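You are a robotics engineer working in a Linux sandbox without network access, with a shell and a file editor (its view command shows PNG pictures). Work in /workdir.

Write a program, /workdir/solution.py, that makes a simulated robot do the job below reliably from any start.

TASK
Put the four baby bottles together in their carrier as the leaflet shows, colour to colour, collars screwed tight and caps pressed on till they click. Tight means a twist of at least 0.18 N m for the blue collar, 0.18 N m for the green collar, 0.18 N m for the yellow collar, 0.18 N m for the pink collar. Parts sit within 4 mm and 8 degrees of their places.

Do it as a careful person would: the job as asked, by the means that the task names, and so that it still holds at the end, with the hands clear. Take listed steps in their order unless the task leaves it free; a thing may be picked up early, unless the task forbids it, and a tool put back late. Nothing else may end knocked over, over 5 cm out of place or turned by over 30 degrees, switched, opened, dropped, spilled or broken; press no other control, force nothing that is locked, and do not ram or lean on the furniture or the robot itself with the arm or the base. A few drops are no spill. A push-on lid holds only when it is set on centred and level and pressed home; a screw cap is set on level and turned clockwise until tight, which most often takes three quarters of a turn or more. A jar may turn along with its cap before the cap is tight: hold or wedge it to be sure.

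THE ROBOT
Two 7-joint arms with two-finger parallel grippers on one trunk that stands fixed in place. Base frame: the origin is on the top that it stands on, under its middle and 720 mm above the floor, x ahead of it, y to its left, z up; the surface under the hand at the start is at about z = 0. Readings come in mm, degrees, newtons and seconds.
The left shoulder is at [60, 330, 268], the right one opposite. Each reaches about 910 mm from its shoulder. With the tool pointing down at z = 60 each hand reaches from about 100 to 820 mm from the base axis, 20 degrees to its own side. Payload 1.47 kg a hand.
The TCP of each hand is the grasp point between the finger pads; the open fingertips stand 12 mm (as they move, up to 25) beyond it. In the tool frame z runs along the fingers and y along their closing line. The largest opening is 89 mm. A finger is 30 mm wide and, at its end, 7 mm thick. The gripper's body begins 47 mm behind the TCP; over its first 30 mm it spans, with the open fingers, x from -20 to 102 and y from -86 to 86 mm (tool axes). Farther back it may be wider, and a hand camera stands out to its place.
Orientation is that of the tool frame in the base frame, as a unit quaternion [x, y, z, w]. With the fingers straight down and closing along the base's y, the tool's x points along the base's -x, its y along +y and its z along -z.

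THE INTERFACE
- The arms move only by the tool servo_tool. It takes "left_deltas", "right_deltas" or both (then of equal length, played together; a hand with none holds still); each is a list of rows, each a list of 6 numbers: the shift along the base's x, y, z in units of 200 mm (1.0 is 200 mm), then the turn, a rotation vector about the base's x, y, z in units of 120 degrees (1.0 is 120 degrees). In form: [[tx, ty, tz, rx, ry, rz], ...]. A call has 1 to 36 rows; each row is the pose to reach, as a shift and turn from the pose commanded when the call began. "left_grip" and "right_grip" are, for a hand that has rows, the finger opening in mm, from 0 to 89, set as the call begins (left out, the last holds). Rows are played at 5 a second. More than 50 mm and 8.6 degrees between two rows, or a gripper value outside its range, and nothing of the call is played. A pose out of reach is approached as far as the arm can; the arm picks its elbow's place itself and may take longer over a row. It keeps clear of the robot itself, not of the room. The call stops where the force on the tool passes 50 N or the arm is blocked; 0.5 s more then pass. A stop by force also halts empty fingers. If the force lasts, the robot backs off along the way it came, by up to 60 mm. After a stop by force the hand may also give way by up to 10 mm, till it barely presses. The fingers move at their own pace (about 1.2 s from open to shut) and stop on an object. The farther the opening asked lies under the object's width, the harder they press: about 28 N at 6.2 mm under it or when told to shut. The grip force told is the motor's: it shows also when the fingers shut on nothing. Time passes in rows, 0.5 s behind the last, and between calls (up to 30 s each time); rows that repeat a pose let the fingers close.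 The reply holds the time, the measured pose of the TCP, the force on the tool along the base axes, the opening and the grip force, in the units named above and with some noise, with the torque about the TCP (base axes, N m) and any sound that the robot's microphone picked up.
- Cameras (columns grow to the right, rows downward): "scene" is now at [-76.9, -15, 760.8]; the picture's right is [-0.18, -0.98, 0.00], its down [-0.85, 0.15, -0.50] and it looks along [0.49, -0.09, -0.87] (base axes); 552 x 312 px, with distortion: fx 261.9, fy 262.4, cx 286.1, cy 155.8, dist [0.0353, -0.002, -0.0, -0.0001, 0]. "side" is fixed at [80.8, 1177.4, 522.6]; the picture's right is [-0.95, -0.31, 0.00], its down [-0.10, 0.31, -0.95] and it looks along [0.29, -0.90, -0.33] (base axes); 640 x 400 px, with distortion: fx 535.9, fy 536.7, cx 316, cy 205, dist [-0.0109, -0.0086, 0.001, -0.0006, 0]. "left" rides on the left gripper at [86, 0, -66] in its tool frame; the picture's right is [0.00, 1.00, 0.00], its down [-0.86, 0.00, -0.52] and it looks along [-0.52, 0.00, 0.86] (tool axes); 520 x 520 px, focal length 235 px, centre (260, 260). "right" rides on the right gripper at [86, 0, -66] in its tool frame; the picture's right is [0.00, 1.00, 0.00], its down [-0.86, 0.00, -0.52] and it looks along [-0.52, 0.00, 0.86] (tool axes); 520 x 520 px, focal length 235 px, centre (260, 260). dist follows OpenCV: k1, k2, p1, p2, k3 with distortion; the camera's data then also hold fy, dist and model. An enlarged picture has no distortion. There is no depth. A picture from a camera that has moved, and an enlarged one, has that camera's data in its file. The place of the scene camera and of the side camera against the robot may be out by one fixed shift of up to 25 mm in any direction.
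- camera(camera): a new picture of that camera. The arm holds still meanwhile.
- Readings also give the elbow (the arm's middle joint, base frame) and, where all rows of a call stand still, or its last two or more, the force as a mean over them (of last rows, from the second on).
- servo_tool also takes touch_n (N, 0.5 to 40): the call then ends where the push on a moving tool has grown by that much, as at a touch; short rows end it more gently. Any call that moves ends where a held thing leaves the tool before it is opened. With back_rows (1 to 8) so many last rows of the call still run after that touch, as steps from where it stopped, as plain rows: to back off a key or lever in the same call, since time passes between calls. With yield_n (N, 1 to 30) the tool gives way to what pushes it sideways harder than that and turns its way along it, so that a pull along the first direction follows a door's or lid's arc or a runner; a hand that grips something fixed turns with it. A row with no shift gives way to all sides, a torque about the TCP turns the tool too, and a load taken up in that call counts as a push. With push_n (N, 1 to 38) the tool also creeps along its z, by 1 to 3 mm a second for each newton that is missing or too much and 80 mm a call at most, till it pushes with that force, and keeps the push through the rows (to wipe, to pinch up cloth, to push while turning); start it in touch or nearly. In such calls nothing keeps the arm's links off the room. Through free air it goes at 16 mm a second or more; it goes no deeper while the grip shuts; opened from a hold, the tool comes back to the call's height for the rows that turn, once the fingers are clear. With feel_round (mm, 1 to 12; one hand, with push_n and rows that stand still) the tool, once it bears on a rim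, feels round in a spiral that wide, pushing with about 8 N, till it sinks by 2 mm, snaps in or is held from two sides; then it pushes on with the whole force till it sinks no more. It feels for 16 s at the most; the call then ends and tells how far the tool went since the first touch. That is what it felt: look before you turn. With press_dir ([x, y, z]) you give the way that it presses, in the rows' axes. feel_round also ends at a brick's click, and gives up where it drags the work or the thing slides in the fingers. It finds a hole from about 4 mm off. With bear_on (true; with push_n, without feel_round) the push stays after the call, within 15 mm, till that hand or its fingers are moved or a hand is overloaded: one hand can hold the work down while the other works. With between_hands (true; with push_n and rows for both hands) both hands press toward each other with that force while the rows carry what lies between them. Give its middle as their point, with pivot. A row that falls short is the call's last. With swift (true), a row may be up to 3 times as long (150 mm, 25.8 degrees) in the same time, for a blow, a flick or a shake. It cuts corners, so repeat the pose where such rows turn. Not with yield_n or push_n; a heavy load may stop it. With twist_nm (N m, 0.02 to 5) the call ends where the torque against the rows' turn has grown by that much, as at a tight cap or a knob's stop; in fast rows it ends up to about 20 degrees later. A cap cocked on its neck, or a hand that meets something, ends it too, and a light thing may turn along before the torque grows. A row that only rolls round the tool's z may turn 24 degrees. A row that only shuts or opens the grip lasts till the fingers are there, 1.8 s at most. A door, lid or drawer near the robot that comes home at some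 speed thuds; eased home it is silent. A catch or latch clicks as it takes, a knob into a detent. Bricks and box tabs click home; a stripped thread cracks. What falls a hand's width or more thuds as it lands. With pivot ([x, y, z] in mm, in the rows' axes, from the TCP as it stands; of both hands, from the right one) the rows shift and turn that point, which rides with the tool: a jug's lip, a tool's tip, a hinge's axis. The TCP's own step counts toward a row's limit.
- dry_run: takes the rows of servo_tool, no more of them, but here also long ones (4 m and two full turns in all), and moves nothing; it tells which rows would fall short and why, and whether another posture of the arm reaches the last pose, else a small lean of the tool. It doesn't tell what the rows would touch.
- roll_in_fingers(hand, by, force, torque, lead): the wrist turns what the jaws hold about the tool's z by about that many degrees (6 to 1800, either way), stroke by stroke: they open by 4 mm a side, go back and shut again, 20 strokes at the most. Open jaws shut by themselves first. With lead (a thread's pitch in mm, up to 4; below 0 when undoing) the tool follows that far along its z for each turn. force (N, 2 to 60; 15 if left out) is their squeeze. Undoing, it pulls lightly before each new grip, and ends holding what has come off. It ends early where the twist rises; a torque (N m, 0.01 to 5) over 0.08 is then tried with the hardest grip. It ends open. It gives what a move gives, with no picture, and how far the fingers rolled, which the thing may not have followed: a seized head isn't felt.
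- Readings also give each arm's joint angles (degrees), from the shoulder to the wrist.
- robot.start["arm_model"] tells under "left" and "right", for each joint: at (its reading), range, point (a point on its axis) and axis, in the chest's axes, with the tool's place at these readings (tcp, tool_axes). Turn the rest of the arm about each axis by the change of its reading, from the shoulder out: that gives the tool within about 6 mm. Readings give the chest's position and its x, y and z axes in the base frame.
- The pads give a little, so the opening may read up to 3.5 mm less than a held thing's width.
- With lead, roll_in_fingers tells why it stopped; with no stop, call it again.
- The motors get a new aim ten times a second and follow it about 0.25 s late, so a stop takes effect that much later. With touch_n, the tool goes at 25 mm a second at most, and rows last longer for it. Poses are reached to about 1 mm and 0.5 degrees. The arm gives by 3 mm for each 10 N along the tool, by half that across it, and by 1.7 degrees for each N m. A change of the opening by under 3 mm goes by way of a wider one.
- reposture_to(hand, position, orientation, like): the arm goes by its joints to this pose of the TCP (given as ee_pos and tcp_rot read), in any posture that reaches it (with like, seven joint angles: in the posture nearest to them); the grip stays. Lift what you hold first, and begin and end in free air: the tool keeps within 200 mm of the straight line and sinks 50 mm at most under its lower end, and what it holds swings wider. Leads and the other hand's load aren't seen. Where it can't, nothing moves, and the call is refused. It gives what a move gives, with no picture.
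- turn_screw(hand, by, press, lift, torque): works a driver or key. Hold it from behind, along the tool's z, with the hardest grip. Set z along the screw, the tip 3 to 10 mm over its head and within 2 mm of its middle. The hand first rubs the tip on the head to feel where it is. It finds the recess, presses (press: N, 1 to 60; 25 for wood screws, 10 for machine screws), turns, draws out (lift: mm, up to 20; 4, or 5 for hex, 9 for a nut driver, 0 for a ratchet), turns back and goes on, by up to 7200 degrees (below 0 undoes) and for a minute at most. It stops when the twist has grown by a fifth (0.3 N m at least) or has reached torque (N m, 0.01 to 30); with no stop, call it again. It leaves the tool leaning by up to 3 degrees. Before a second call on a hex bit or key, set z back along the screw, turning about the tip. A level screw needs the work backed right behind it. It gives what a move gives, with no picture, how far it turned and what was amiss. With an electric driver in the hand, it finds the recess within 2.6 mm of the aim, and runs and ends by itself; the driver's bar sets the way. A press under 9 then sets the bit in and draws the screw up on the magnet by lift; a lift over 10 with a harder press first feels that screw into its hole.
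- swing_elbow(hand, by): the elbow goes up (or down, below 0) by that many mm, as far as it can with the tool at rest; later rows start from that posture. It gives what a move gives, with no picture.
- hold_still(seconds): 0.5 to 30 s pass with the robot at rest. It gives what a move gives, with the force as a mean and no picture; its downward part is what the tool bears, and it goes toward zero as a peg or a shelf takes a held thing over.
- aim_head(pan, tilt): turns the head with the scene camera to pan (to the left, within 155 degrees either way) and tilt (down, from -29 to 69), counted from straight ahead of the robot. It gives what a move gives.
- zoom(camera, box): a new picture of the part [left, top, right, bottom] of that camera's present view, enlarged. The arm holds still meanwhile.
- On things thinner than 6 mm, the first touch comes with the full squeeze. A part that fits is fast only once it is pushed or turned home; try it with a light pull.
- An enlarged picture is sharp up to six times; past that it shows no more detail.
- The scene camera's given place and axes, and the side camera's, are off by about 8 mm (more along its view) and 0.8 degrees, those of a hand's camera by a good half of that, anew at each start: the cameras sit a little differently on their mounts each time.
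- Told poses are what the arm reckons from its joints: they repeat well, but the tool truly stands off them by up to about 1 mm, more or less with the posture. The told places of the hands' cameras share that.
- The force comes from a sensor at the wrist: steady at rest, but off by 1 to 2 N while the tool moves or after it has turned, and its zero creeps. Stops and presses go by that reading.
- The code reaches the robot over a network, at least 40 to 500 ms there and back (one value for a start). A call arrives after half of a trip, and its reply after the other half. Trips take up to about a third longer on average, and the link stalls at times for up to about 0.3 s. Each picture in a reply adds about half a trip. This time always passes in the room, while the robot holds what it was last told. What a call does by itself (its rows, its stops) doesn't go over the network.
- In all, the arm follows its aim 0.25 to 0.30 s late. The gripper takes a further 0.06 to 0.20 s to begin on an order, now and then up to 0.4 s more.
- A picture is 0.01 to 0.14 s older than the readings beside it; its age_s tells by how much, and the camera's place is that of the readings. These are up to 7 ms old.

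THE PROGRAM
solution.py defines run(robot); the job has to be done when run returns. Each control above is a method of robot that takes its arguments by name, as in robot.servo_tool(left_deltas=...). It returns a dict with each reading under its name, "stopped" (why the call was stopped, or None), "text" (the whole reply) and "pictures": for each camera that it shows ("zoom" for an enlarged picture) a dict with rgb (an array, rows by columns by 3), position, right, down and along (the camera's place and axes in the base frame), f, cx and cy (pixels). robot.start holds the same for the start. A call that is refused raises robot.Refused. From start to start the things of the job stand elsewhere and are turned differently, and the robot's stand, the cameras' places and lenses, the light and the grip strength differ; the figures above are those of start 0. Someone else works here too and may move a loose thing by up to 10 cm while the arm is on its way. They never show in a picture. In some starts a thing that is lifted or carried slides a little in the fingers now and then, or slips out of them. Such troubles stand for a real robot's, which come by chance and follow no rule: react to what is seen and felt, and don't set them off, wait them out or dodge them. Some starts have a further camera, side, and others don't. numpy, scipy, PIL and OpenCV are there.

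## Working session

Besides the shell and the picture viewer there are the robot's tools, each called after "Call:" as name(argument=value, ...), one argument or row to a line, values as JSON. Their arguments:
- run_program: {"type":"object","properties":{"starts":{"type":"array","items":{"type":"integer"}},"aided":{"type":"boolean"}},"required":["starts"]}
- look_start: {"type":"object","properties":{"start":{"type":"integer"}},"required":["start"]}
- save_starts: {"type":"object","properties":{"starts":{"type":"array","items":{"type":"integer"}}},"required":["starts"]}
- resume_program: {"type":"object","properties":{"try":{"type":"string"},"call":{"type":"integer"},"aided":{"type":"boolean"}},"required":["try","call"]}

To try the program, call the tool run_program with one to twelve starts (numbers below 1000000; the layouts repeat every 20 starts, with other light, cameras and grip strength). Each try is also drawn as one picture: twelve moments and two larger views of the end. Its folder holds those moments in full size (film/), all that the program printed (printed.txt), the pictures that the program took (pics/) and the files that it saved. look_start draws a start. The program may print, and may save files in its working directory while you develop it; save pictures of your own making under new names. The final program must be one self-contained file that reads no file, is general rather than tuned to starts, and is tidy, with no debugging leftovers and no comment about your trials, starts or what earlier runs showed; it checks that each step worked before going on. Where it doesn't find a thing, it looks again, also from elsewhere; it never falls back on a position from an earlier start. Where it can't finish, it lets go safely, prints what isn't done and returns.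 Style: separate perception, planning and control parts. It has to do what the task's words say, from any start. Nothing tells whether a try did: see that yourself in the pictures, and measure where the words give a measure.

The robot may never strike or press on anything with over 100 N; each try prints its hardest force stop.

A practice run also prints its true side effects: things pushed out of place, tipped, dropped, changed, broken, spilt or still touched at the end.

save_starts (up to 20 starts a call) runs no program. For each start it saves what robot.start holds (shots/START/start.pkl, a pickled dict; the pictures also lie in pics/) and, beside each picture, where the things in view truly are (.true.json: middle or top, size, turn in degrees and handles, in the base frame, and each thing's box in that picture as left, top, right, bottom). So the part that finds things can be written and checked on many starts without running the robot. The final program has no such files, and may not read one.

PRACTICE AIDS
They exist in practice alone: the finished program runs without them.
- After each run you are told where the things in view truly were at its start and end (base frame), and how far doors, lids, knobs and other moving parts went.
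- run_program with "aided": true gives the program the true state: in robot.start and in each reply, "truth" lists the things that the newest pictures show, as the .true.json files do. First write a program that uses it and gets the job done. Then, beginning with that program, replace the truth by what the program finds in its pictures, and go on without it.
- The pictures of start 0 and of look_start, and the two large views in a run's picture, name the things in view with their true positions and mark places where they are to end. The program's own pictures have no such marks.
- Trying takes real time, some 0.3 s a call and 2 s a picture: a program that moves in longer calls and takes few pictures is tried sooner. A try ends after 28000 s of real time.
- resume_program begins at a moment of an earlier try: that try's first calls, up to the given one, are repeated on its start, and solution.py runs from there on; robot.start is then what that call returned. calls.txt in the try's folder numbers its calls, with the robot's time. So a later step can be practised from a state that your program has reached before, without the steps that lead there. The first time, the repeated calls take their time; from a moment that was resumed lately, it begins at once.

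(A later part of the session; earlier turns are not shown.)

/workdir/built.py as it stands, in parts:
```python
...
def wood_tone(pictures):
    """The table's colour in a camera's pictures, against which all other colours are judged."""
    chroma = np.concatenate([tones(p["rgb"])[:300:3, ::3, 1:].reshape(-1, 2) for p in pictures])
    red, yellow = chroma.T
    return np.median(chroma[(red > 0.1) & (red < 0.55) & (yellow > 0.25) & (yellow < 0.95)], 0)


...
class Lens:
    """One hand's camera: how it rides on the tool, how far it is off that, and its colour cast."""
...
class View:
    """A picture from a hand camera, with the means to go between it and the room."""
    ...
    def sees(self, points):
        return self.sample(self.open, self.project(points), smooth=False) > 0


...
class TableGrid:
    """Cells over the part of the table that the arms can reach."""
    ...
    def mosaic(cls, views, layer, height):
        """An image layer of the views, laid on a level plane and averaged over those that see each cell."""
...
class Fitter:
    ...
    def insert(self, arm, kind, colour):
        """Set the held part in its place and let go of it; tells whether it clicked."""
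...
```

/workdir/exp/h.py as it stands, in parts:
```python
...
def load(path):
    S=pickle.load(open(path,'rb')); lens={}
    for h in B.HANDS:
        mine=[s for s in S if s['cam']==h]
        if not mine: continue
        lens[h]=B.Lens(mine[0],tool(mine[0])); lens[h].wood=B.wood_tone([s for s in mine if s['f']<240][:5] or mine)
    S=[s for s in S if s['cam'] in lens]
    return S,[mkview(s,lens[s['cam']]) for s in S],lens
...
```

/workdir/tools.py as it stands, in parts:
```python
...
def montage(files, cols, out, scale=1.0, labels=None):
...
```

Call:
run_program(
  starts=[22,23,24,30,31,32,33,14,39],
  aided=true,
)

```text
start 22: the program ran to its end; ended at 179 s after 135 calls; force stops 0; side effects: none; picture: runs/017_start22/film.png
truly, at the start (base frame, mm): bottle carrier middle [325.0, -22.0, 15.0], turned -90.0 degrees; blue baby bottle middle [379.0, 285.0, 63.0], turned -105.0 degrees; rubber teat middle [533.0, 426.0, 22.0], turned -51.0 degrees; green baby bottle middle [485.0, 358.0, 55.0], turned 95.0 degrees; rubber teat middle [191.0, 139.0, 22.0], turned -27.0 degrees; yellow baby bottle middle [388.0, 461.0, 55.0], turned -75.0 degrees; rubber teat middle [219.0, 381.0, 30.0], turned 90.0 degrees; pink baby bottle middle [302.0, 381.0, 63.0], turned -90.0 degrees; rubber teat middle [60.0, 183.0, 22.0], turned -100.0 degrees; blue collar middle [237.0, -257.0, 18.0], turned 90.0 degrees; blue bottle cap middle [223.0, -147.0, 23.0], turned -81.0 degrees; green collar middle [453.0, -433.0, 14.0], turned 14.0 degrees; green bottle cap middle [511.0, -268.0, 23.0], turned 158.0 degrees; yellow collar middle [323.0, -348.0, 18.0], turned -97.0 degrees; yellow bottle cap middle [441.0, -38.0, 23.0], turned -104.0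 degrees; pink collar middle [429.0, -515.0, 10.0], turned 49.0 degrees
truly, at the end (base frame, mm): bottle carrier middle [325.0, -22.0, 15.0], turned -90.0 degrees; blue baby bottle middle [379.0, 285.0, 63.0], turned -105.0 degrees; rubber teat middle [533.0, 426.0, 22.0], turned -51.0 degrees; green baby bottle middle [485.0, 358.0, 55.0], turned 95.0 degrees; rubber teat middle [191.0, 139.0, 22.0], turned -27.0 degrees; yellow baby bottle middle [388.0, 461.0, 55.0], turned -75.0 degrees; rubber teat middle [219.0, 381.0, 30.0], turned 90.0 degrees; pink baby bottle middle [302.0, 381.0, 63.0], turned -90.0 degrees; rubber teat middle [60.0, 183.0, 22.0], turned -100.0 degrees; blue collar middle [237.0, -257.0, 18.0], turned 90.0 degrees; blue bottle cap middle [223.0, -147.0, 23.0], turned -81.0 degrees; green collar middle [453.0, -433.0, 14.0], turned 14.0 degrees; green bottle cap middle [511.0, -268.0, 23.0], turned 158.0 degrees; yellow collar middle [323.0, -348.0, 18.0], turned -97.0 degrees; yellow bottle cap middle [441.0, -38.0, 23.0], turned -104.0 degrees; pink collar middle [429.0, -515.0, 10.0], turned 49.0 degrees
Not done: bottle of the blue bottle, bottle of the green bottle, bottle of the yellow bottle, bottle of the pink bottle, teat of the blue bottle, teat of the green bottle, teat of the yellow bottle, teat of the pink bottle, collar of the blue bottle, collar of the green bottle, collar of the yellow bottle, collar of the pink bottle, cap of the blue bottle, cap of the green bottle, cap of the yellow bottle, cap of the pink bottle
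calls 135 pics 54 clock 179 real 253 cpu 11 MB 380 cpus 2

start 23: the program ran to its end; ended at 188 s after 142 calls; force stops 0; side effects: none; picture: runs/017_start23/film.png
truly, at the start (base frame, mm): bottle carrier middle [370.0, 30.0, 15.0], turned -90.0 degrees; blue baby bottle middle [482.0, 120.0, 55.0], turned 23.0 degrees; rubber teat middle [271.0, 179.0, 22.0], turned -64.0 degrees; green baby bottle middle [483.0, -2.0, 55.0], turned -117.0 degrees; rubber teat middle [616.0, 329.0, 22.0], turned 52.0 degrees; yellow baby bottle middle [460.0, 395.0, 63.0], turned 23.0 degrees; rubber teat middle [466.0, 262.0, 30.0], turned 49.0 degrees; pink baby bottle middle [370.0, 433.0, 63.0], turned -90.0 degrees; rubber teat middle [131.0, 161.0, 22.0], turned -73.0 degrees; blue collar middle [176.0, -176.0, 10.0], turned 90.0 degrees; blue bottle cap middle [302.0, -476.0, 23.0], turned 6.0 degrees; green collar middle [446.0, -313.0, 18.0], turned -77.0 degrees; green bottle cap middle [418.0, -221.0, 31.0], turned 45.0 degrees; yellow collar middle [255.0, -89.0, 10.0], turned 0.0 degrees; yellow bottle cap middle [456.0, -430.0, 27.0], turned 2.0 degrees; pink collar middle [601.0, -289.0, 10.0], turned 21.0 degrees
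truly, at the end (base frame, mm): bottle carrier middle [370.0, 30.0, 15.0], turned -90.0 degrees; blue baby bottle middle [482.0, 120.0, 55.0], turned 23.0 degrees; rubber teat middle [271.0, 179.0, 22.0], turned -64.0 degrees; green baby bottle middle [483.0, -2.0, 55.0], turned -117.0 degrees; rubber teat middle [616.0, 329.0, 22.0], turned 52.0 degrees; yellow baby bottle middle [460.0, 395.0, 63.0], turned 23.0 degrees; rubber teat middle [466.0, 262.0, 30.0], turned 49.0 degrees; pink baby bottle middle [370.0, 433.0, 63.0], turned -90.0 degrees; rubber teat middle [131.0, 161.0, 22.0], turned -73.0 degrees; blue collar middle [176.0, -176.0, 10.0], turned 90.0 degrees; blue bottle cap middle [302.0, -476.0, 23.0], turned 6.0 degrees; green collar middle [446.0, -313.0, 18.0], turned -77.0 degrees; green bottle cap middle [418.0, -221.0, 31.0], turned 45.0 degrees; yellow collar middle [255.0, -89.0, 10.0], turned 0.0 degrees; yellow bottle cap middle [456.0, -430.0, 27.0], turned 2.0 degrees; pink collar middle [601.0, -289.0, 10.0], turned 21.0 degrees
Not done: bottle of the blue bottle, bottle of the green bottle, bottle of the yellow bottle, bottle of the pink bottle, teat of the blue bottle, teat of the green bottle, teat of the yellow bottle, teat of the pink bottle, collar of the blue bottle, collar of the green bottle, collar of the yellow bottle, collar of the pink bottle, cap of the blue bottle, cap of the green bottle, cap of the yellow bottle, cap of the pink bottle
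calls 142 pics 61 clock 188 real 286 cpu 16 MB 391 cpus 2

start 24: the program ran to its end; ended at 154 s after 126 calls; force stops 0; side effects: none; picture: runs/017_start24/film.png
truly, at the start (base frame, mm): bottle carrier middle [257.0, 41.0, 15.0], turned -92.0 degrees; blue baby bottle middle [483.0, 328.0, 26.0], turned -96.0 degrees; rubber teat middle [134.0, 189.0, 22.0], turned -175.0 degrees; green baby bottle middle [401.0, 120.0, 55.0], turned 175.0 degrees; rubber teat middle [361.0, 190.0, 22.0], turned 119.0 degrees; yellow baby bottle middle [383.0, 450.0, 63.0], turned -63.0 degrees; rubber teat middle [187.0, 433.0, 30.0], turned 90.0 degrees; pink baby bottle middle [270.0, 433.0, 63.0], turned -90.0 degrees; rubber teat middle [377.0, 288.0, 30.0], turned 97.0 degrees; blue collar middle [387.0, -284.0, 18.0], turned 4.0 degrees; blue bottle cap middle [385.0, 1.0, 23.0], turned -99.0 degrees; green collar middle [269.0, -302.0, 18.0], turned 0.0 degrees; green bottle cap middle [254.0, -374.0, 31.0], turned -88.0 degrees; yellow collar middle [187.0, -373.0, 18.0], turned 90.0 degrees; yellow bottle cap middle [441.0, -429.0, 24.0], turned 72.0 degrees; pink collar middle [178.0, -471.0, 10.0], turned 157.0 degrees
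truly, at the end (base frame, mm): bottle carrier middle [257.0, 41.0, 15.0], turned -92.0 degrees; blue baby bottle middle [483.0, 328.0, 26.0], turned -96.0 degrees; rubber teat middle [134.0, 189.0, 22.0], turned -175.0 degrees; green baby bottle middle [401.0, 120.0, 55.0], turned 175.0 degrees; rubber teat middle [361.0, 190.0, 22.0], turned 119.0 degrees; yellow baby bottle middle [383.0, 450.0, 63.0], turned -63.0 degrees; rubber teat middle [187.0, 433.0, 30.0], turned 90.0 degrees; pink baby bottle middle [270.0, 433.0, 63.0], turned -90.0 degrees; rubber teat middle [377.0, 288.0, 30.0], turned 97.0 degrees; blue collar middle [387.0, -284.0, 18.0], turned 4.0 degrees; blue bottle cap middle [385.0, 1.0, 23.0], turned -99.0 degrees; green collar middle [269.0, -302.0, 18.0], turned 0.0 degrees; green bottle cap middle [254.0, -374.0, 31.0], turned -88.0 degrees; yellow collar middle [187.0, -373.0, 18.0], turned 90.0 degrees; yellow bottle cap middle [441.0, -429.0, 24.0], turned 72.0 degrees; pink collar middle [178.0, -471.0, 10.0], turned 157.0 degrees
Not done: bottle of the blue bottle, bottle of the green bottle, bottle of the yellow bottle, bottle of the pink bottle, teat of the blue bottle, teat of the green bottle, teat of the yellow bottle, teat of the pink bottle, collar of the blue bottle, collar of the green bottle, collar of the yellow bottle, collar of the pink bottle, cap of the blue bottle, cap of the green bottle, cap of the yellow bottle, cap of the pink bottle
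calls 126 pics 54 clock 154 real 259 cpu 15 MB 382 cpus 2

start 30: the program ran to its end; ended at 211 s after 133 calls; force stops 0; side effects: none; picture: runs/017_start30/film.png
truly, at the start (base frame, mm): bottle carrier middle [365.0, -70.0, 15.0], turned -89.0 degrees; blue baby bottle middle [485.0, 66.0, 55.0], turned 39.0 degrees; rubber teat middle [180.0, 203.0, 22.0], turned 164.0 degrees; green baby bottle middle [471.0, -180.0, 55.0], turned -154.0 degrees; rubber teat middle [641.0, 259.0, 22.0], turned -38.0 degrees; yellow baby bottle middle [480.0, 346.0, 63.0], turned -89.0 degrees; rubber teat middle [527.0, 182.0, 18.0], turned -92.0 degrees; pink baby bottle middle [370.0, 333.0, 63.0], turned -90.0 degrees; rubber teat middle [216.0, 67.0, 22.0], turned 125.0 degrees; blue collar middle [287.0, -307.0, 18.0], turned 90.0 degrees; blue bottle cap middle [358.0, -391.0, 31.0], turned 153.0 degrees; green collar middle [418.0, -288.0, 18.0], turned -49.0 degrees; green bottle cap middle [464.0, -29.0, 23.0], turned 61.0 degrees; yellow collar middle [256.0, -205.0, 10.0], turned -52.0 degrees; yellow bottle cap middle [439.0, -490.0, 31.0], turned 68.0 degrees; pink collar middle [443.0, -584.0, 11.0], turned 85.0 degrees
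truly, at the end (base frame, mm): bottle carrier middle [365.0, -70.0, 15.0], turned -89.0 degrees; blue baby bottle middle [485.0, 66.0, 55.0], turned 39.0 degrees; rubber teat middle [180.0, 203.0, 22.0], turned 164.0 degrees; green baby bottle middle [471.0, -180.0, 55.0], turned -154.0 degrees; rubber teat middle [641.0, 259.0, 22.0], turned -38.0 degrees; yellow baby bottle middle [480.0, 346.0, 63.0], turned -89.0 degrees; rubber teat middle [527.0, 182.0, 18.0], turned -92.0 degrees; pink baby bottle middle [370.0, 333.0, 63.0], turned -90.0 degrees; rubber teat middle [216.0, 67.0, 22.0], turned 125.0 degrees; blue collar middle [287.0, -307.0, 18.0], turned 90.0 degrees; blue bottle cap middle [358.0, -391.0, 31.0], turned 153.0 degrees; green collar middle [418.0, -288.0, 18.0], turned -49.0 degrees; green bottle cap middle [464.0, -29.0, 23.0], turned 61.0 degrees; yellow collar middle [256.0, -205.0, 10.0], turned -52.0 degrees; yellow bottle cap middle [439.0, -490.0, 31.0], turned 68.0 degrees; pink collar middle [443.0, -584.0, 11.0], turned 85.0 degrees
Not done: bottle of the blue bottle, bottle of the green bottle, bottle of the yellow bottle, bottle of the pink bottle, teat of the blue bottle, teat of the green bottle, teat of the yellow bottle, teat of the pink bottle, collar of the blue bottle, collar of the green bottle, collar of the yellow bottle, collar of the pink bottle, cap of the blue bottle, cap of the green bottle, cap of the yellow bottle, cap of the pink bottle
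calls 133 pics 55 clock 211 real 328 cpu 19 MB 394 cpus 2

start 31: the program ran to its end; ended at 193 s after 123 calls; force stops 0; side effects: none; picture: runs/017_start31/film.png
truly, at the start (base frame, mm): bottle carrier middle [370.0, -20.0, 15.0], turned -90.0 degrees; blue baby bottle middle [571.0, 314.0, 25.0], turned 98.0 degrees; rubber teat middle [369.0, 293.0, 30.0], turned 91.0 degrees; green baby bottle middle [485.0, 8.0, 55.0], turned -59.0 degrees; rubber teat middle [466.0, 214.0, 30.0], turned -30.0 degrees; yellow baby bottle middle [450.0, 378.0, 63.0], turned -89.0 degrees; rubber teat middle [201.0, 140.0, 22.0], turned -54.0 degrees; pink baby bottle middle [541.0, 403.0, 55.0], turned -132.0 degrees; rubber teat middle [288.0, 208.0, 30.0], turned 91.0 degrees; blue collar middle [601.0, -470.0, 10.0], turned -32.0 degrees; blue bottle cap middle [597.0, -251.0, 23.0], turned -25.0 degrees; green collar middle [442.0, -236.0, 18.0], turned 109.0 degrees; green bottle cap middle [402.0, -509.0, 23.0], turned 27.0 degrees; yellow collar middle [238.0, -554.0, 10.0], turned 101.0 degrees; yellow bottle cap middle [275.0, -204.0, 27.0], turned 25.0 degrees; pink collar middle [566.0, -368.0, 10.0], turned 161.0 degrees
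truly, at the end (base frame, mm): bottle carrier middle [370.0, -20.0, 15.0], turned -90.0 degrees; blue baby bottle middle [571.0, 314.0, 25.0], turned 98.0 degrees; rubber teat middle [369.0, 293.0, 30.0], turned 91.0 degrees; green baby bottle middle [485.0, 8.0, 55.0], turned -59.0 degrees; rubber teat middle [466.0, 214.0, 30.0], turned -30.0 degrees; yellow baby bottle middle [450.0, 378.0, 63.0], turned -89.0 degrees; rubber teat middle [201.0, 140.0, 22.0], turned -54.0 degrees; pink baby bottle middle [541.0, 403.0, 55.0], turned -132.0 degrees; rubber teat middle [288.0, 208.0, 30.0], turned 91.0 degrees; blue collar middle [601.0, -470.0, 10.0], turned -32.0 degrees; blue bottle cap middle [597.0, -251.0, 23.0], turned -25.0 degrees; green collar middle [442.0, -236.0, 18.0], turned 109.0 degrees; green bottle cap middle [402.0, -509.0, 23.0], turned 27.0 degrees; yellow collar middle [238.0, -554.0, 10.0], turned 101.0 degrees; yellow bottle cap middle [275.0, -204.0, 27.0], turned 25.0 degrees; pink collar middle [566.0, -368.0, 10.0], turned 161.0 degrees
Not done: bottle of the blue bottle, bottle of the green bottle, bottle of the yellow bottle, bottle of the pink bottle, teat of the blue bottle, teat of the green bottle, teat of the yellow bottle, teat of the pink bottle, collar of the blue bottle, collar of the green bottle, collar of the yellow bottle, collar of the pink bottle, cap of the blue bottle, cap of the green bottle, cap of the yellow bottle, cap of the pink bottle
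calls 123 pics 52 clock 193 real 320 cpu 39 MB 378 cpus 2

start 32: the program ran to its end; ended at 179 s after 126 calls; force stops 0; side effects: none; picture: runs/017_start32/film.png
truly, at the start (base frame, mm): bottle carrier middle [297.0, -37.0, 15.0], turned -91.0 degrees; blue baby bottle middle [438.0, 16.0, 55.0], turned -12.0 degrees; rubber teat middle [436.0, 233.0, 30.0], turned 14.0 degrees; green baby bottle middle [422.0, 304.0, 63.0], turned -14.0 degrees; rubber teat middle [364.0, 489.0, 22.0], turned 179.0 degrees; yellow baby bottle middle [529.0, 419.0, 55.0], turned -20.0 degrees; rubber teat middle [237.0, 383.0, 30.0], turned 90.0 degrees; pink baby bottle middle [72.0, 194.0, 55.0], turned -43.0 degrees; rubber teat middle [425.0, 476.0, 22.0], turned -94.0 degrees; blue collar middle [424.0, -61.0, 10.0], turned -104.0 degrees; blue bottle cap middle [519.0, -222.0, 23.0], turned 176.0 degrees; green collar middle [532.0, -419.0, 10.0], turned 126.0 degrees; green bottle cap middle [412.0, -156.0, 23.0], turned -20.0 degrees; yellow collar middle [346.0, -408.0, 18.0], turned -135.0 degrees; yellow bottle cap middle [482.0, -334.0, 23.0], turned 72.0 degrees; pink collar middle [378.0, -539.0, 10.0], turned 77.0 degrees
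truly, at the end (base frame, mm): bottle carrier middle [297.0, -37.0, 15.0], turned -91.0 degrees; blue baby bottle middle [438.0, 16.0, 55.0], turned -12.0 degrees; rubber teat middle [436.0, 233.0, 30.0], turned 14.0 degrees; green baby bottle middle [422.0, 304.0, 63.0], turned -14.0 degrees; rubber teat middle [364.0, 489.0, 22.0], turned 179.0 degrees; yellow baby bottle middle [529.0, 419.0, 55.0], turned -20.0 degrees; rubber teat middle [237.0, 383.0, 30.0], turned 90.0 degrees; pink baby bottle middle [72.0, 194.0, 55.0], turned -43.0 degrees; rubber teat middle [425.0, 476.0, 22.0], turned -94.0 degrees; blue collar middle [424.0, -61.0, 10.0], turned -104.0 degrees; blue bottle cap middle [519.0, -222.0, 23.0], turned 176.0 degrees; green collar middle [532.0, -419.0, 10.0], turned 126.0 degrees; green bottle cap middle [412.0, -156.0, 23.0], turned -20.0 degrees; yellow collar middle [346.0, -408.0, 18.0], turned -135.0 degrees; yellow bottle cap middle [482.0, -334.0, 23.0], turned 72.0 degrees; pink collar middle [378.0, -539.0, 10.0], turned 77.0 degrees
Not done: bottle of the blue bottle, bottle of the green bottle, bottle of the yellow bottle, bottle of the pink bottle, teat of the blue bottle, teat of the green bottle, teat of the yellow bottle, teat of the pink bottle, collar of the blue bottle, collar of the green bottle, collar of the yellow bottle, collar of the pink bottle, cap of the blue bottle, cap of the green bottle, cap of the yellow bottle, cap of the pink bottle
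calls 126 pics 54 clock 179 real 261 cpu 15 MB 382 cpus 2

start 33: the program ran to its end; ended at 208 s after 129 calls; force stops 0; side effects: none; picture: runs/017_start33/film.png
truly, at the start (base frame, mm): bottle carrier middle [359.0, 13.0, 15.0], turned -90.0 degrees; blue baby bottle middle [486.0, 24.0, 55.0], turned 62.0 degrees; rubber teat middle [366.0, 336.0, 30.0], turned 91.0 degrees; green baby bottle middle [438.0, 398.0, 63.0], turned 9.0 degrees; rubber teat middle [482.0, 320.0, 30.0], turned -94.0 degrees; yellow baby bottle middle [631.0, 323.0, 55.0], turned -98.0 degrees; rubber teat middle [282.0, 417.0, 30.0], turned 91.0 degrees; pink baby bottle middle [365.0, 419.0, 63.0], turned -89.0 degrees; rubber teat middle [185.0, 368.0, 22.0], turned 7.0 degrees; blue collar middle [287.0, -207.0, 18.0], turned 90.0 degrees; blue bottle cap middle [385.0, -214.0, 31.0], turned -39.0 degrees; green collar middle [535.0, -447.0, 13.0], turned -136.0 degrees; green bottle cap middle [476.0, -127.0, 23.0], turned -149.0 degrees; yellow collar middle [581.0, -205.0, 10.0], turned -125.0 degrees; yellow bottle cap middle [369.0, -365.0, 31.0], turned -72.0 degrees; pink collar middle [187.0, -120.0, 10.0], turned -113.0 degrees
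truly, at the end (base frame, mm): bottle carrier middle [359.0, 13.0, 15.0], turned -90.0 degrees; blue baby bottle middle [486.0, 24.0, 55.0], turned 62.0 degrees; rubber teat middle [366.0, 336.0, 30.0], turned 91.0 degrees; green baby bottle middle [438.0, 398.0, 63.0], turned 9.0 degrees; rubber teat middle [482.0, 320.0, 30.0], turned -94.0 degrees; yellow baby bottle middle [631.0, 323.0, 55.0], turned -98.0 degrees; rubber teat middle [282.0, 417.0, 30.0], turned 91.0 degrees; pink baby bottle middle [365.0, 419.0, 63.0], turned -89.0 degrees; rubber teat middle [185.0, 368.0, 22.0], turned 7.0 degrees; blue collar middle [287.0, -207.0, 18.0], turned 90.0 degrees; blue bottle cap middle [385.0, -214.0, 31.0], turned -39.0 degrees; green collar middle [535.0, -447.0, 13.0], turned -136.0 degrees; green bottle cap middle [476.0, -127.0, 23.0], turned -149.0 degrees; yellow collar middle [581.0, -205.0, 10.0], turned -125.0 degrees; yellow bottle cap middle [369.0, -365.0, 31.0], turned -72.0 degrees; pink collar middle [187.0, -120.0, 10.0], turned -113.0 degrees
Not done: bottle of the blue bottle, bottle of the green bottle, bottle of the yellow bottle, bottle of the pink bottle, teat of the blue bottle, teat of the green bottle, teat of the yellow bottle, teat of the pink bottle, collar of the blue bottle, collar of the green bottle, collar of the yellow bottle, collar of the pink bottle, cap of the blue bottle, cap of the green bottle, cap of the yellow bottle, cap of the pink bottle
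calls 129 pics 54 clock 208 real 306 cpu 18 MB 377 cpus 2

start 14: the program ran to its end; ended at 188 s after 116 calls; force stops 0; side effects: none; picture: runs/017_start14/film.png
truly, at the start (base frame, mm): bottle carrier middle [374.0, -185.0, 15.0], turned -91.0 degrees; blue baby bottle middle [593.0, 163.0, 55.0], turned 97.0 degrees; rubber teat middle [505.0, 72.0, 22.0], turned 70.0 degrees; green baby bottle middle [541.0, 317.0, 55.0], turned 18.0 degrees; rubber teat middle [439.0, 68.0, 30.0], turned 99.0 degrees; yellow baby bottle middle [485.0, -59.0, 55.0], turned -53.0 degrees; rubber teat middle [177.0, 62.0, 22.0], turned -104.0 degrees; pink baby bottle middle [370.0, 233.0, 63.0], turned -90.0 degrees; rubber teat middle [442.0, 235.0, 30.0], turned 65.0 degrees; blue collar middle [274.0, -338.0, 10.0], turned 169.0 degrees; blue bottle cap middle [481.0, -243.0, 23.0], turned -16.0 degrees; green collar middle [416.0, -544.0, 18.0], turned 158.0 degrees; green bottle cap middle [486.0, -166.0, 23.0], turned -77.0 degrees; yellow collar middle [337.0, -696.0, 10.0], turned -165.0 degrees; yellow bottle cap middle [564.0, -563.0, 23.0], turned 87.0 degrees; pink collar middle [193.0, -291.0, 10.0], turned -117.0 degrees
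truly, at the end (base frame, mm): bottle carrier middle [374.0, -185.0, 15.0], turned -91.0 degrees; blue baby bottle middle [593.0, 163.0, 55.0], turned 97.0 degrees; rubber teat middle [523.0, 94.0, 22.0], turned 67.0 degrees; green baby bottle middle [541.0, 317.0, 55.0], turned 18.0 degrees; rubber teat middle [439.0, 68.0, 30.0], turned 99.0 degrees; yellow baby bottle middle [485.0, -59.0, 55.0], turned -53.0 degrees; rubber teat middle [177.0, 62.0, 22.0], turned -104.0 degrees; pink baby bottle middle [370.0, 233.0, 63.0], turned -90.0 degrees; rubber teat middle [442.0, 235.0, 30.0], turned 65.0 degrees; blue collar middle [274.0, -338.0, 10.0], turned 169.0 degrees; blue bottle cap middle [481.0, -243.0, 23.0], turned -16.0 degrees; green collar middle [416.0, -544.0, 18.0], turned 158.0 degrees; green bottle cap middle [486.0, -166.0, 23.0], turned -77.0 degrees; yellow collar middle [337.0, -696.0, 10.0], turned -165.0 degrees; yellow bottle cap middle [564.0, -563.0, 23.0], turned 87.0 degrees; pink collar middle [193.0, -291.0, 10.0], turned -117.0 degrees
Not done: bottle of the blue bottle, bottle of the green bottle, bottle of the yellow bottle, bottle of the pink bottle, teat of the blue bottle, teat of the green bottle, teat of the yellow bottle, teat of the pink bottle, collar of the blue bottle, collar of the green bottle, collar of the yellow bottle, collar of the pink bottle, cap of the blue bottle, cap of the green bottle, cap of the yellow bottle, cap of the pink bottle
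calls 116 pics 47 clock 188 real 270 cpu 14 MB 370 cpus 2

start 39: the program ran to its end; ended at 291 s after 195 calls; force stops 0; side effects: none; picture: runs/017_start39/film.png
truly, at the start (base frame, mm): bottle carrier middle [370.0, -70.0, 15.0], turned -90.0 degrees; blue baby bottle middle [456.0, 207.0, 63.0], turned 145.0 degrees; rubber teat middle [574.0, 402.0, 22.0], turned -95.0 degrees; green baby bottle middle [480.0, -61.0, 55.0], turned -98.0 degrees; rubber teat middle [558.0, 265.0, 22.0], turned 38.0 degrees; yellow baby bottle middle [232.0, 65.0, 55.0], turned 104.0 degrees; rubber teat middle [173.0, 135.0, 22.0], turned 108.0 degrees; pink baby bottle middle [370.0, 333.0, 63.0], turned -90.0 degrees; rubber teat middle [462.0, 71.0, 22.0], turned -93.0 degrees; blue collar middle [486.0, -276.0, 15.0], turned -23.0 degrees; blue bottle cap middle [563.0, -329.0, 23.0], turned -5.0 degrees; green collar middle [416.0, -468.0, 18.0], turned 4.0 degrees; green bottle cap middle [262.0, -229.0, 23.0], turned 97.0 degrees; yellow collar middle [399.0, -603.0, 10.0], turned 83.0 degrees; yellow bottle cap middle [374.0, -277.0, 31.0], turned 1.0 degrees; pink bottle cap middle [509.0, -464.0, 27.0], turned 67.0 degrees
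truly, at the end (base frame, mm): bottle carrier middle [370.0, -70.0, 15.0], turned -90.0 degrees; blue baby bottle middle [456.0, 207.0, 63.0], turned 145.0 degrees; rubber teat middle [574.0, 402.0, 22.0], turned -95.0 degrees; green baby bottle middle [480.0, -61.0, 55.0], turned -98.0 degrees; rubber teat middle [558.0, 265.0, 22.0], turned 38.0 degrees; yellow baby bottle middle [232.0, 65.0, 55.0], turned 104.0 degrees; rubber teat middle [173.0, 135.0, 22.0], turned 108.0 degrees; pink baby bottle middle [370.0, 333.0, 63.0], turned -90.0 degrees; rubber teat middle [462.0, 71.0, 22.0], turned -93.0 degrees; blue collar middle [486.0, -276.0, 15.0], turned -23.0 degrees; blue bottle cap middle [563.0, -329.0, 23.0], turned -5.0 degrees; green collar middle [416.0, -468.0, 18.0], turned 4.0 degrees; green bottle cap middle [262.0, -229.0, 23.0], turned 97.0 degrees; yellow collar middle [399.0, -603.0, 10.0], turned 83.0 degrees; yellow bottle cap middle [374.0, -277.0, 31.0], turned 1.0 degrees; pink bottle cap middle [509.0, -464.0, 27.0], turned 67.0 degrees
Not done: bottle of the blue bottle, bottle of the green bottle, bottle of the yellow bottle, bottle of the pink bottle, teat of the blue bottle, teat of the green bottle, teat of the yellow bottle, teat of the pink bottle, collar of the blue bottle, collar of the green bottle, collar of the yellow bottle, collar of the pink bottle, cap of the blue bottle, cap of the green bottle, cap of the yellow bottle, cap of the pink bottle
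calls 195 pics 79 clock 290 real 464 cpu 36 MB 534 cpus 2
```

```bash
cd /workdir && grep -h GAP runs/017_*/log.txt | cut -c1-120 | wc -l; cat > exp/s7.py <<'E'
import sys; sys.path.insert(0,'/workdir/exp')
from h import *
def load7(n,run='017'):
    S=pickle.load(open(f'runs/{run}_start{n}/shots7.pkl','rb')); lens={}
    for s in S: s['rgb']=cv2.imdecode(s['png'],1)
    for h in B.HANDS:
        mine=[s for s in S if s['cam']==h]
        lens[h]=B.Lens(mine[0],mine[0]['tool']); lens[h].wood=B.wood_tone([s for s in mine if s['f']<240 and s['tag']=='tour'][1:7])
    V=[]
    for s in S:
        v=B.View(s,lens[s['cam']],s['tool'][0],s['opening']); v.rgb=s['rgb']; v.tag=s['tag']; v.hand=s['cam']; V.append(v)
    return V,lens
N7=[22,23,24,30,31,32,33,14,39]
LAY=pickle.load(open('layouts.pkl','rb'))
E
cat > exp/tw3.py <<'E'
exec(open('exp/s7.py').read())
ims=[];lab=[]
for n in N7:
    V,lens=load7(n)
    Z=[v for v in V if v.tag[0]=='hover' and v.hand=='right' and v.focal>240]
    seen={}
    for v in Z:
        k=v.tag[1:3]
        if v.tag[3][1]-[t for t in LAY[n%20] if 'carrier' in t['name']][0]['centre'][1]>-370: continue
        seen[k]=seen.get(k,0)+1
        if seen[k]<=2: ims.append(v.rgb); lab.append(f"{n} {k[1]} {k[0]}")
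print(len(ims)); tools.montage(ims,7,'view/a.png',0.5,lab)
E
python exp/tw3.py
```

```text
18
22
```

View /workdir/view/a.png

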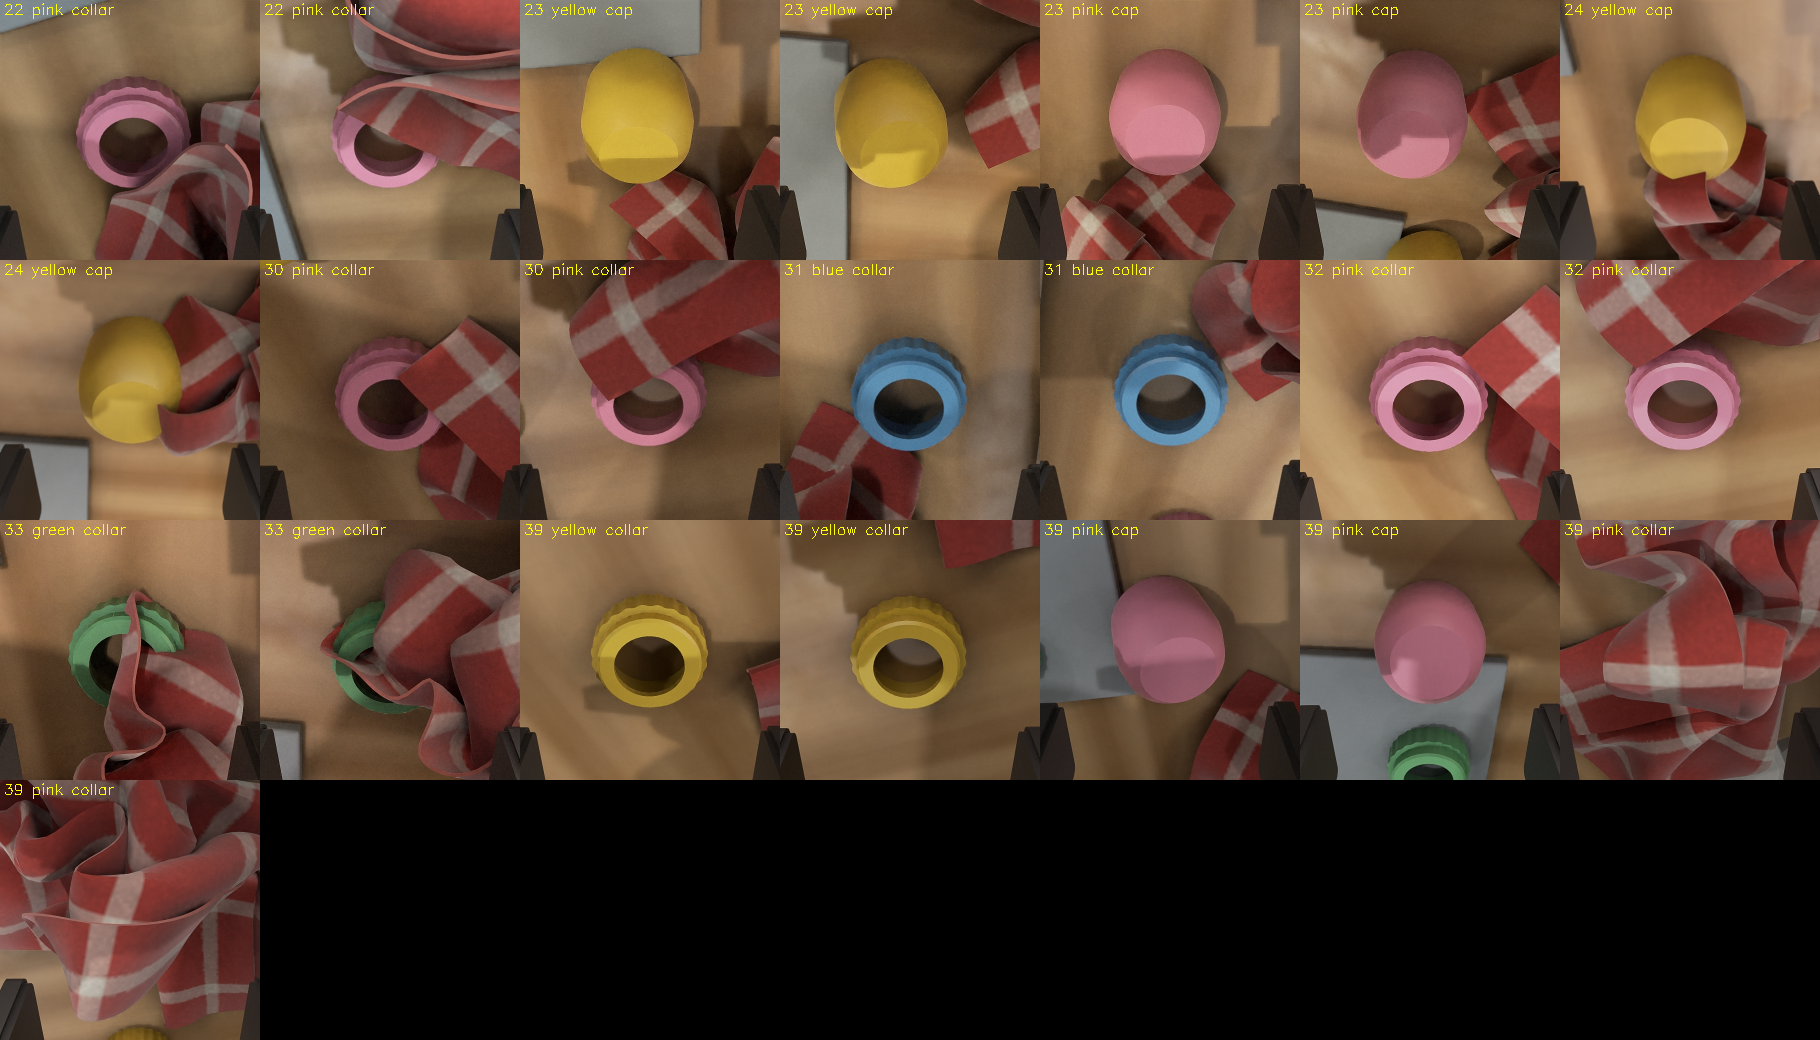

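```bash
cd /workdir && grep -h "GAP\|survey ->\|search\|_find" runs/017_start39/log.txt | cut -c1-170 | head -40; cat > exp/tw4.py <<'E'
exec(open('exp/s7.py').read())
V,lens=load7(39)
W=[v for v in V if v.focal<240 and v.tag!='circle' and v.tag[0]!='hover']
m=B.TableGrid.mosaic(W,lambda v:v.rgb.astype(np.float32),10.0)
im=cv2.resize(np.clip(m[::-1,::-1]*1.2,0,255).astype(np.uint8),None,fx=2.4,fy=2.4,interpolation=cv2.INTER_CUBIC)
c=np.array([480,-620,10.])
R=sorted([v for v in V if v.focal<240 and v.hand=='right' and v.sees(c[None]).all()],key=lambda v:np.linalg.norm(v.eye-c))
tools.montage([im],1,'view/b.png')
tools.montage([v.rgb for v in R[:12]],4,'view/a.png',0.85)
E
python exp/tw4.py; python - <<'E'
import json,glob
for f in sorted(glob.glob('/workdir/shots/19/pics/*.true.json')):
    d=json.load(open(f)); d=d if isinstance(d,list) else d.get('things',d)
    print(f[-22:],[t['name'] for t in d if 'pink' in t['name']])
E
```

```text
#50 [65] _find -> 12 views, gone [] [np.float64(0.81), np.float64(0.76), np.float64(0.57), np.float64(0.83), np.float64(0.7), np.float64(0.79), np.float64(0.78), np.float
#50 [65] search [('collar', 'pink')] None
#55 [85] _find -> 1 views, gone [] 0.30 pink collar [ 554.  -644.4   17.6] t0.6 
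#58 [90] _find -> 2 views, gone [] 
#64 [98] _find -> 3 views, gone [] 
#67 [104] _find -> 4 views, gone [] 
#70 [109] _find -> 5 views, gone [] 
#73 [113] _find -> 6 views, gone [] 
#78 [124] _find -> 7 views, gone [] 
#81 [130] _find -> 8 views, gone [] 
#84 [134] _find -> 8 views, gone [] 0.31 pink collar [ 474.1 -719.8   16.3] t178.9 
#87 [139] _find -> 8 views, gone [] 0.31 pink collar [ 474.1 -719.8   16.3] t178.9 
#90 [144] _find -> 8 views, gone [] 0.38 pink collar [ 576.1 -696.4   33.6] t79.8 
#93 [148] _find -> 8 views, gone [] 0.40 pink collar [ 579.3 -709.7   35.2] t84.8 
#93 [148] _find -> 12 views, gone [] 0.29 pink collar [ 531.4 -637.1   36.4] t97.7 
#93 [148] search -> [] pink collar [ 531.4 -637.1   36.4] t97.7 
#93 [148] survey -> carrier [372.5 -70.   -0. ] 90.0 leaflet [535.1 -54.6   0. ] missing [] [('left', array([-5.4, -0.3, 10.5]), array([-0.2,  0.1, -0.1])), ('right', arr
#146 [221] GAP green collar [ 415.8 -468.1   17.7] t0.8 ERR [-0.2 -0.1 -0.3] tilt 0 72.18982848381714
#146 [221] GAP yellow collar [ 398.8 -603.    10.7] t2.3 ERR [-0.2  0.   0.7] tilt 0 52.45237474691956
#161 [241] GAP pink cap [ 508.3 -464.2   27.9] t8.8 ERR [-0.7 -0.2  0.9] tilt 11 0.37103650948849415
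#173 [258] GAP pink collar [ 531.4 -637.1   36.4] t97.7  2.9300103041527743
ics/000_left.true.json ['pink baby bottle', 'pink bottle cap']
cs/000_right.true.json ['pink baby bottle', 'pink bottle cap']
cs/000_scene.true.json ['pink baby bottle', 'pink bottle cap']
ics/000_side.true.json ['pink baby bottle', 'pink bottle cap']
```

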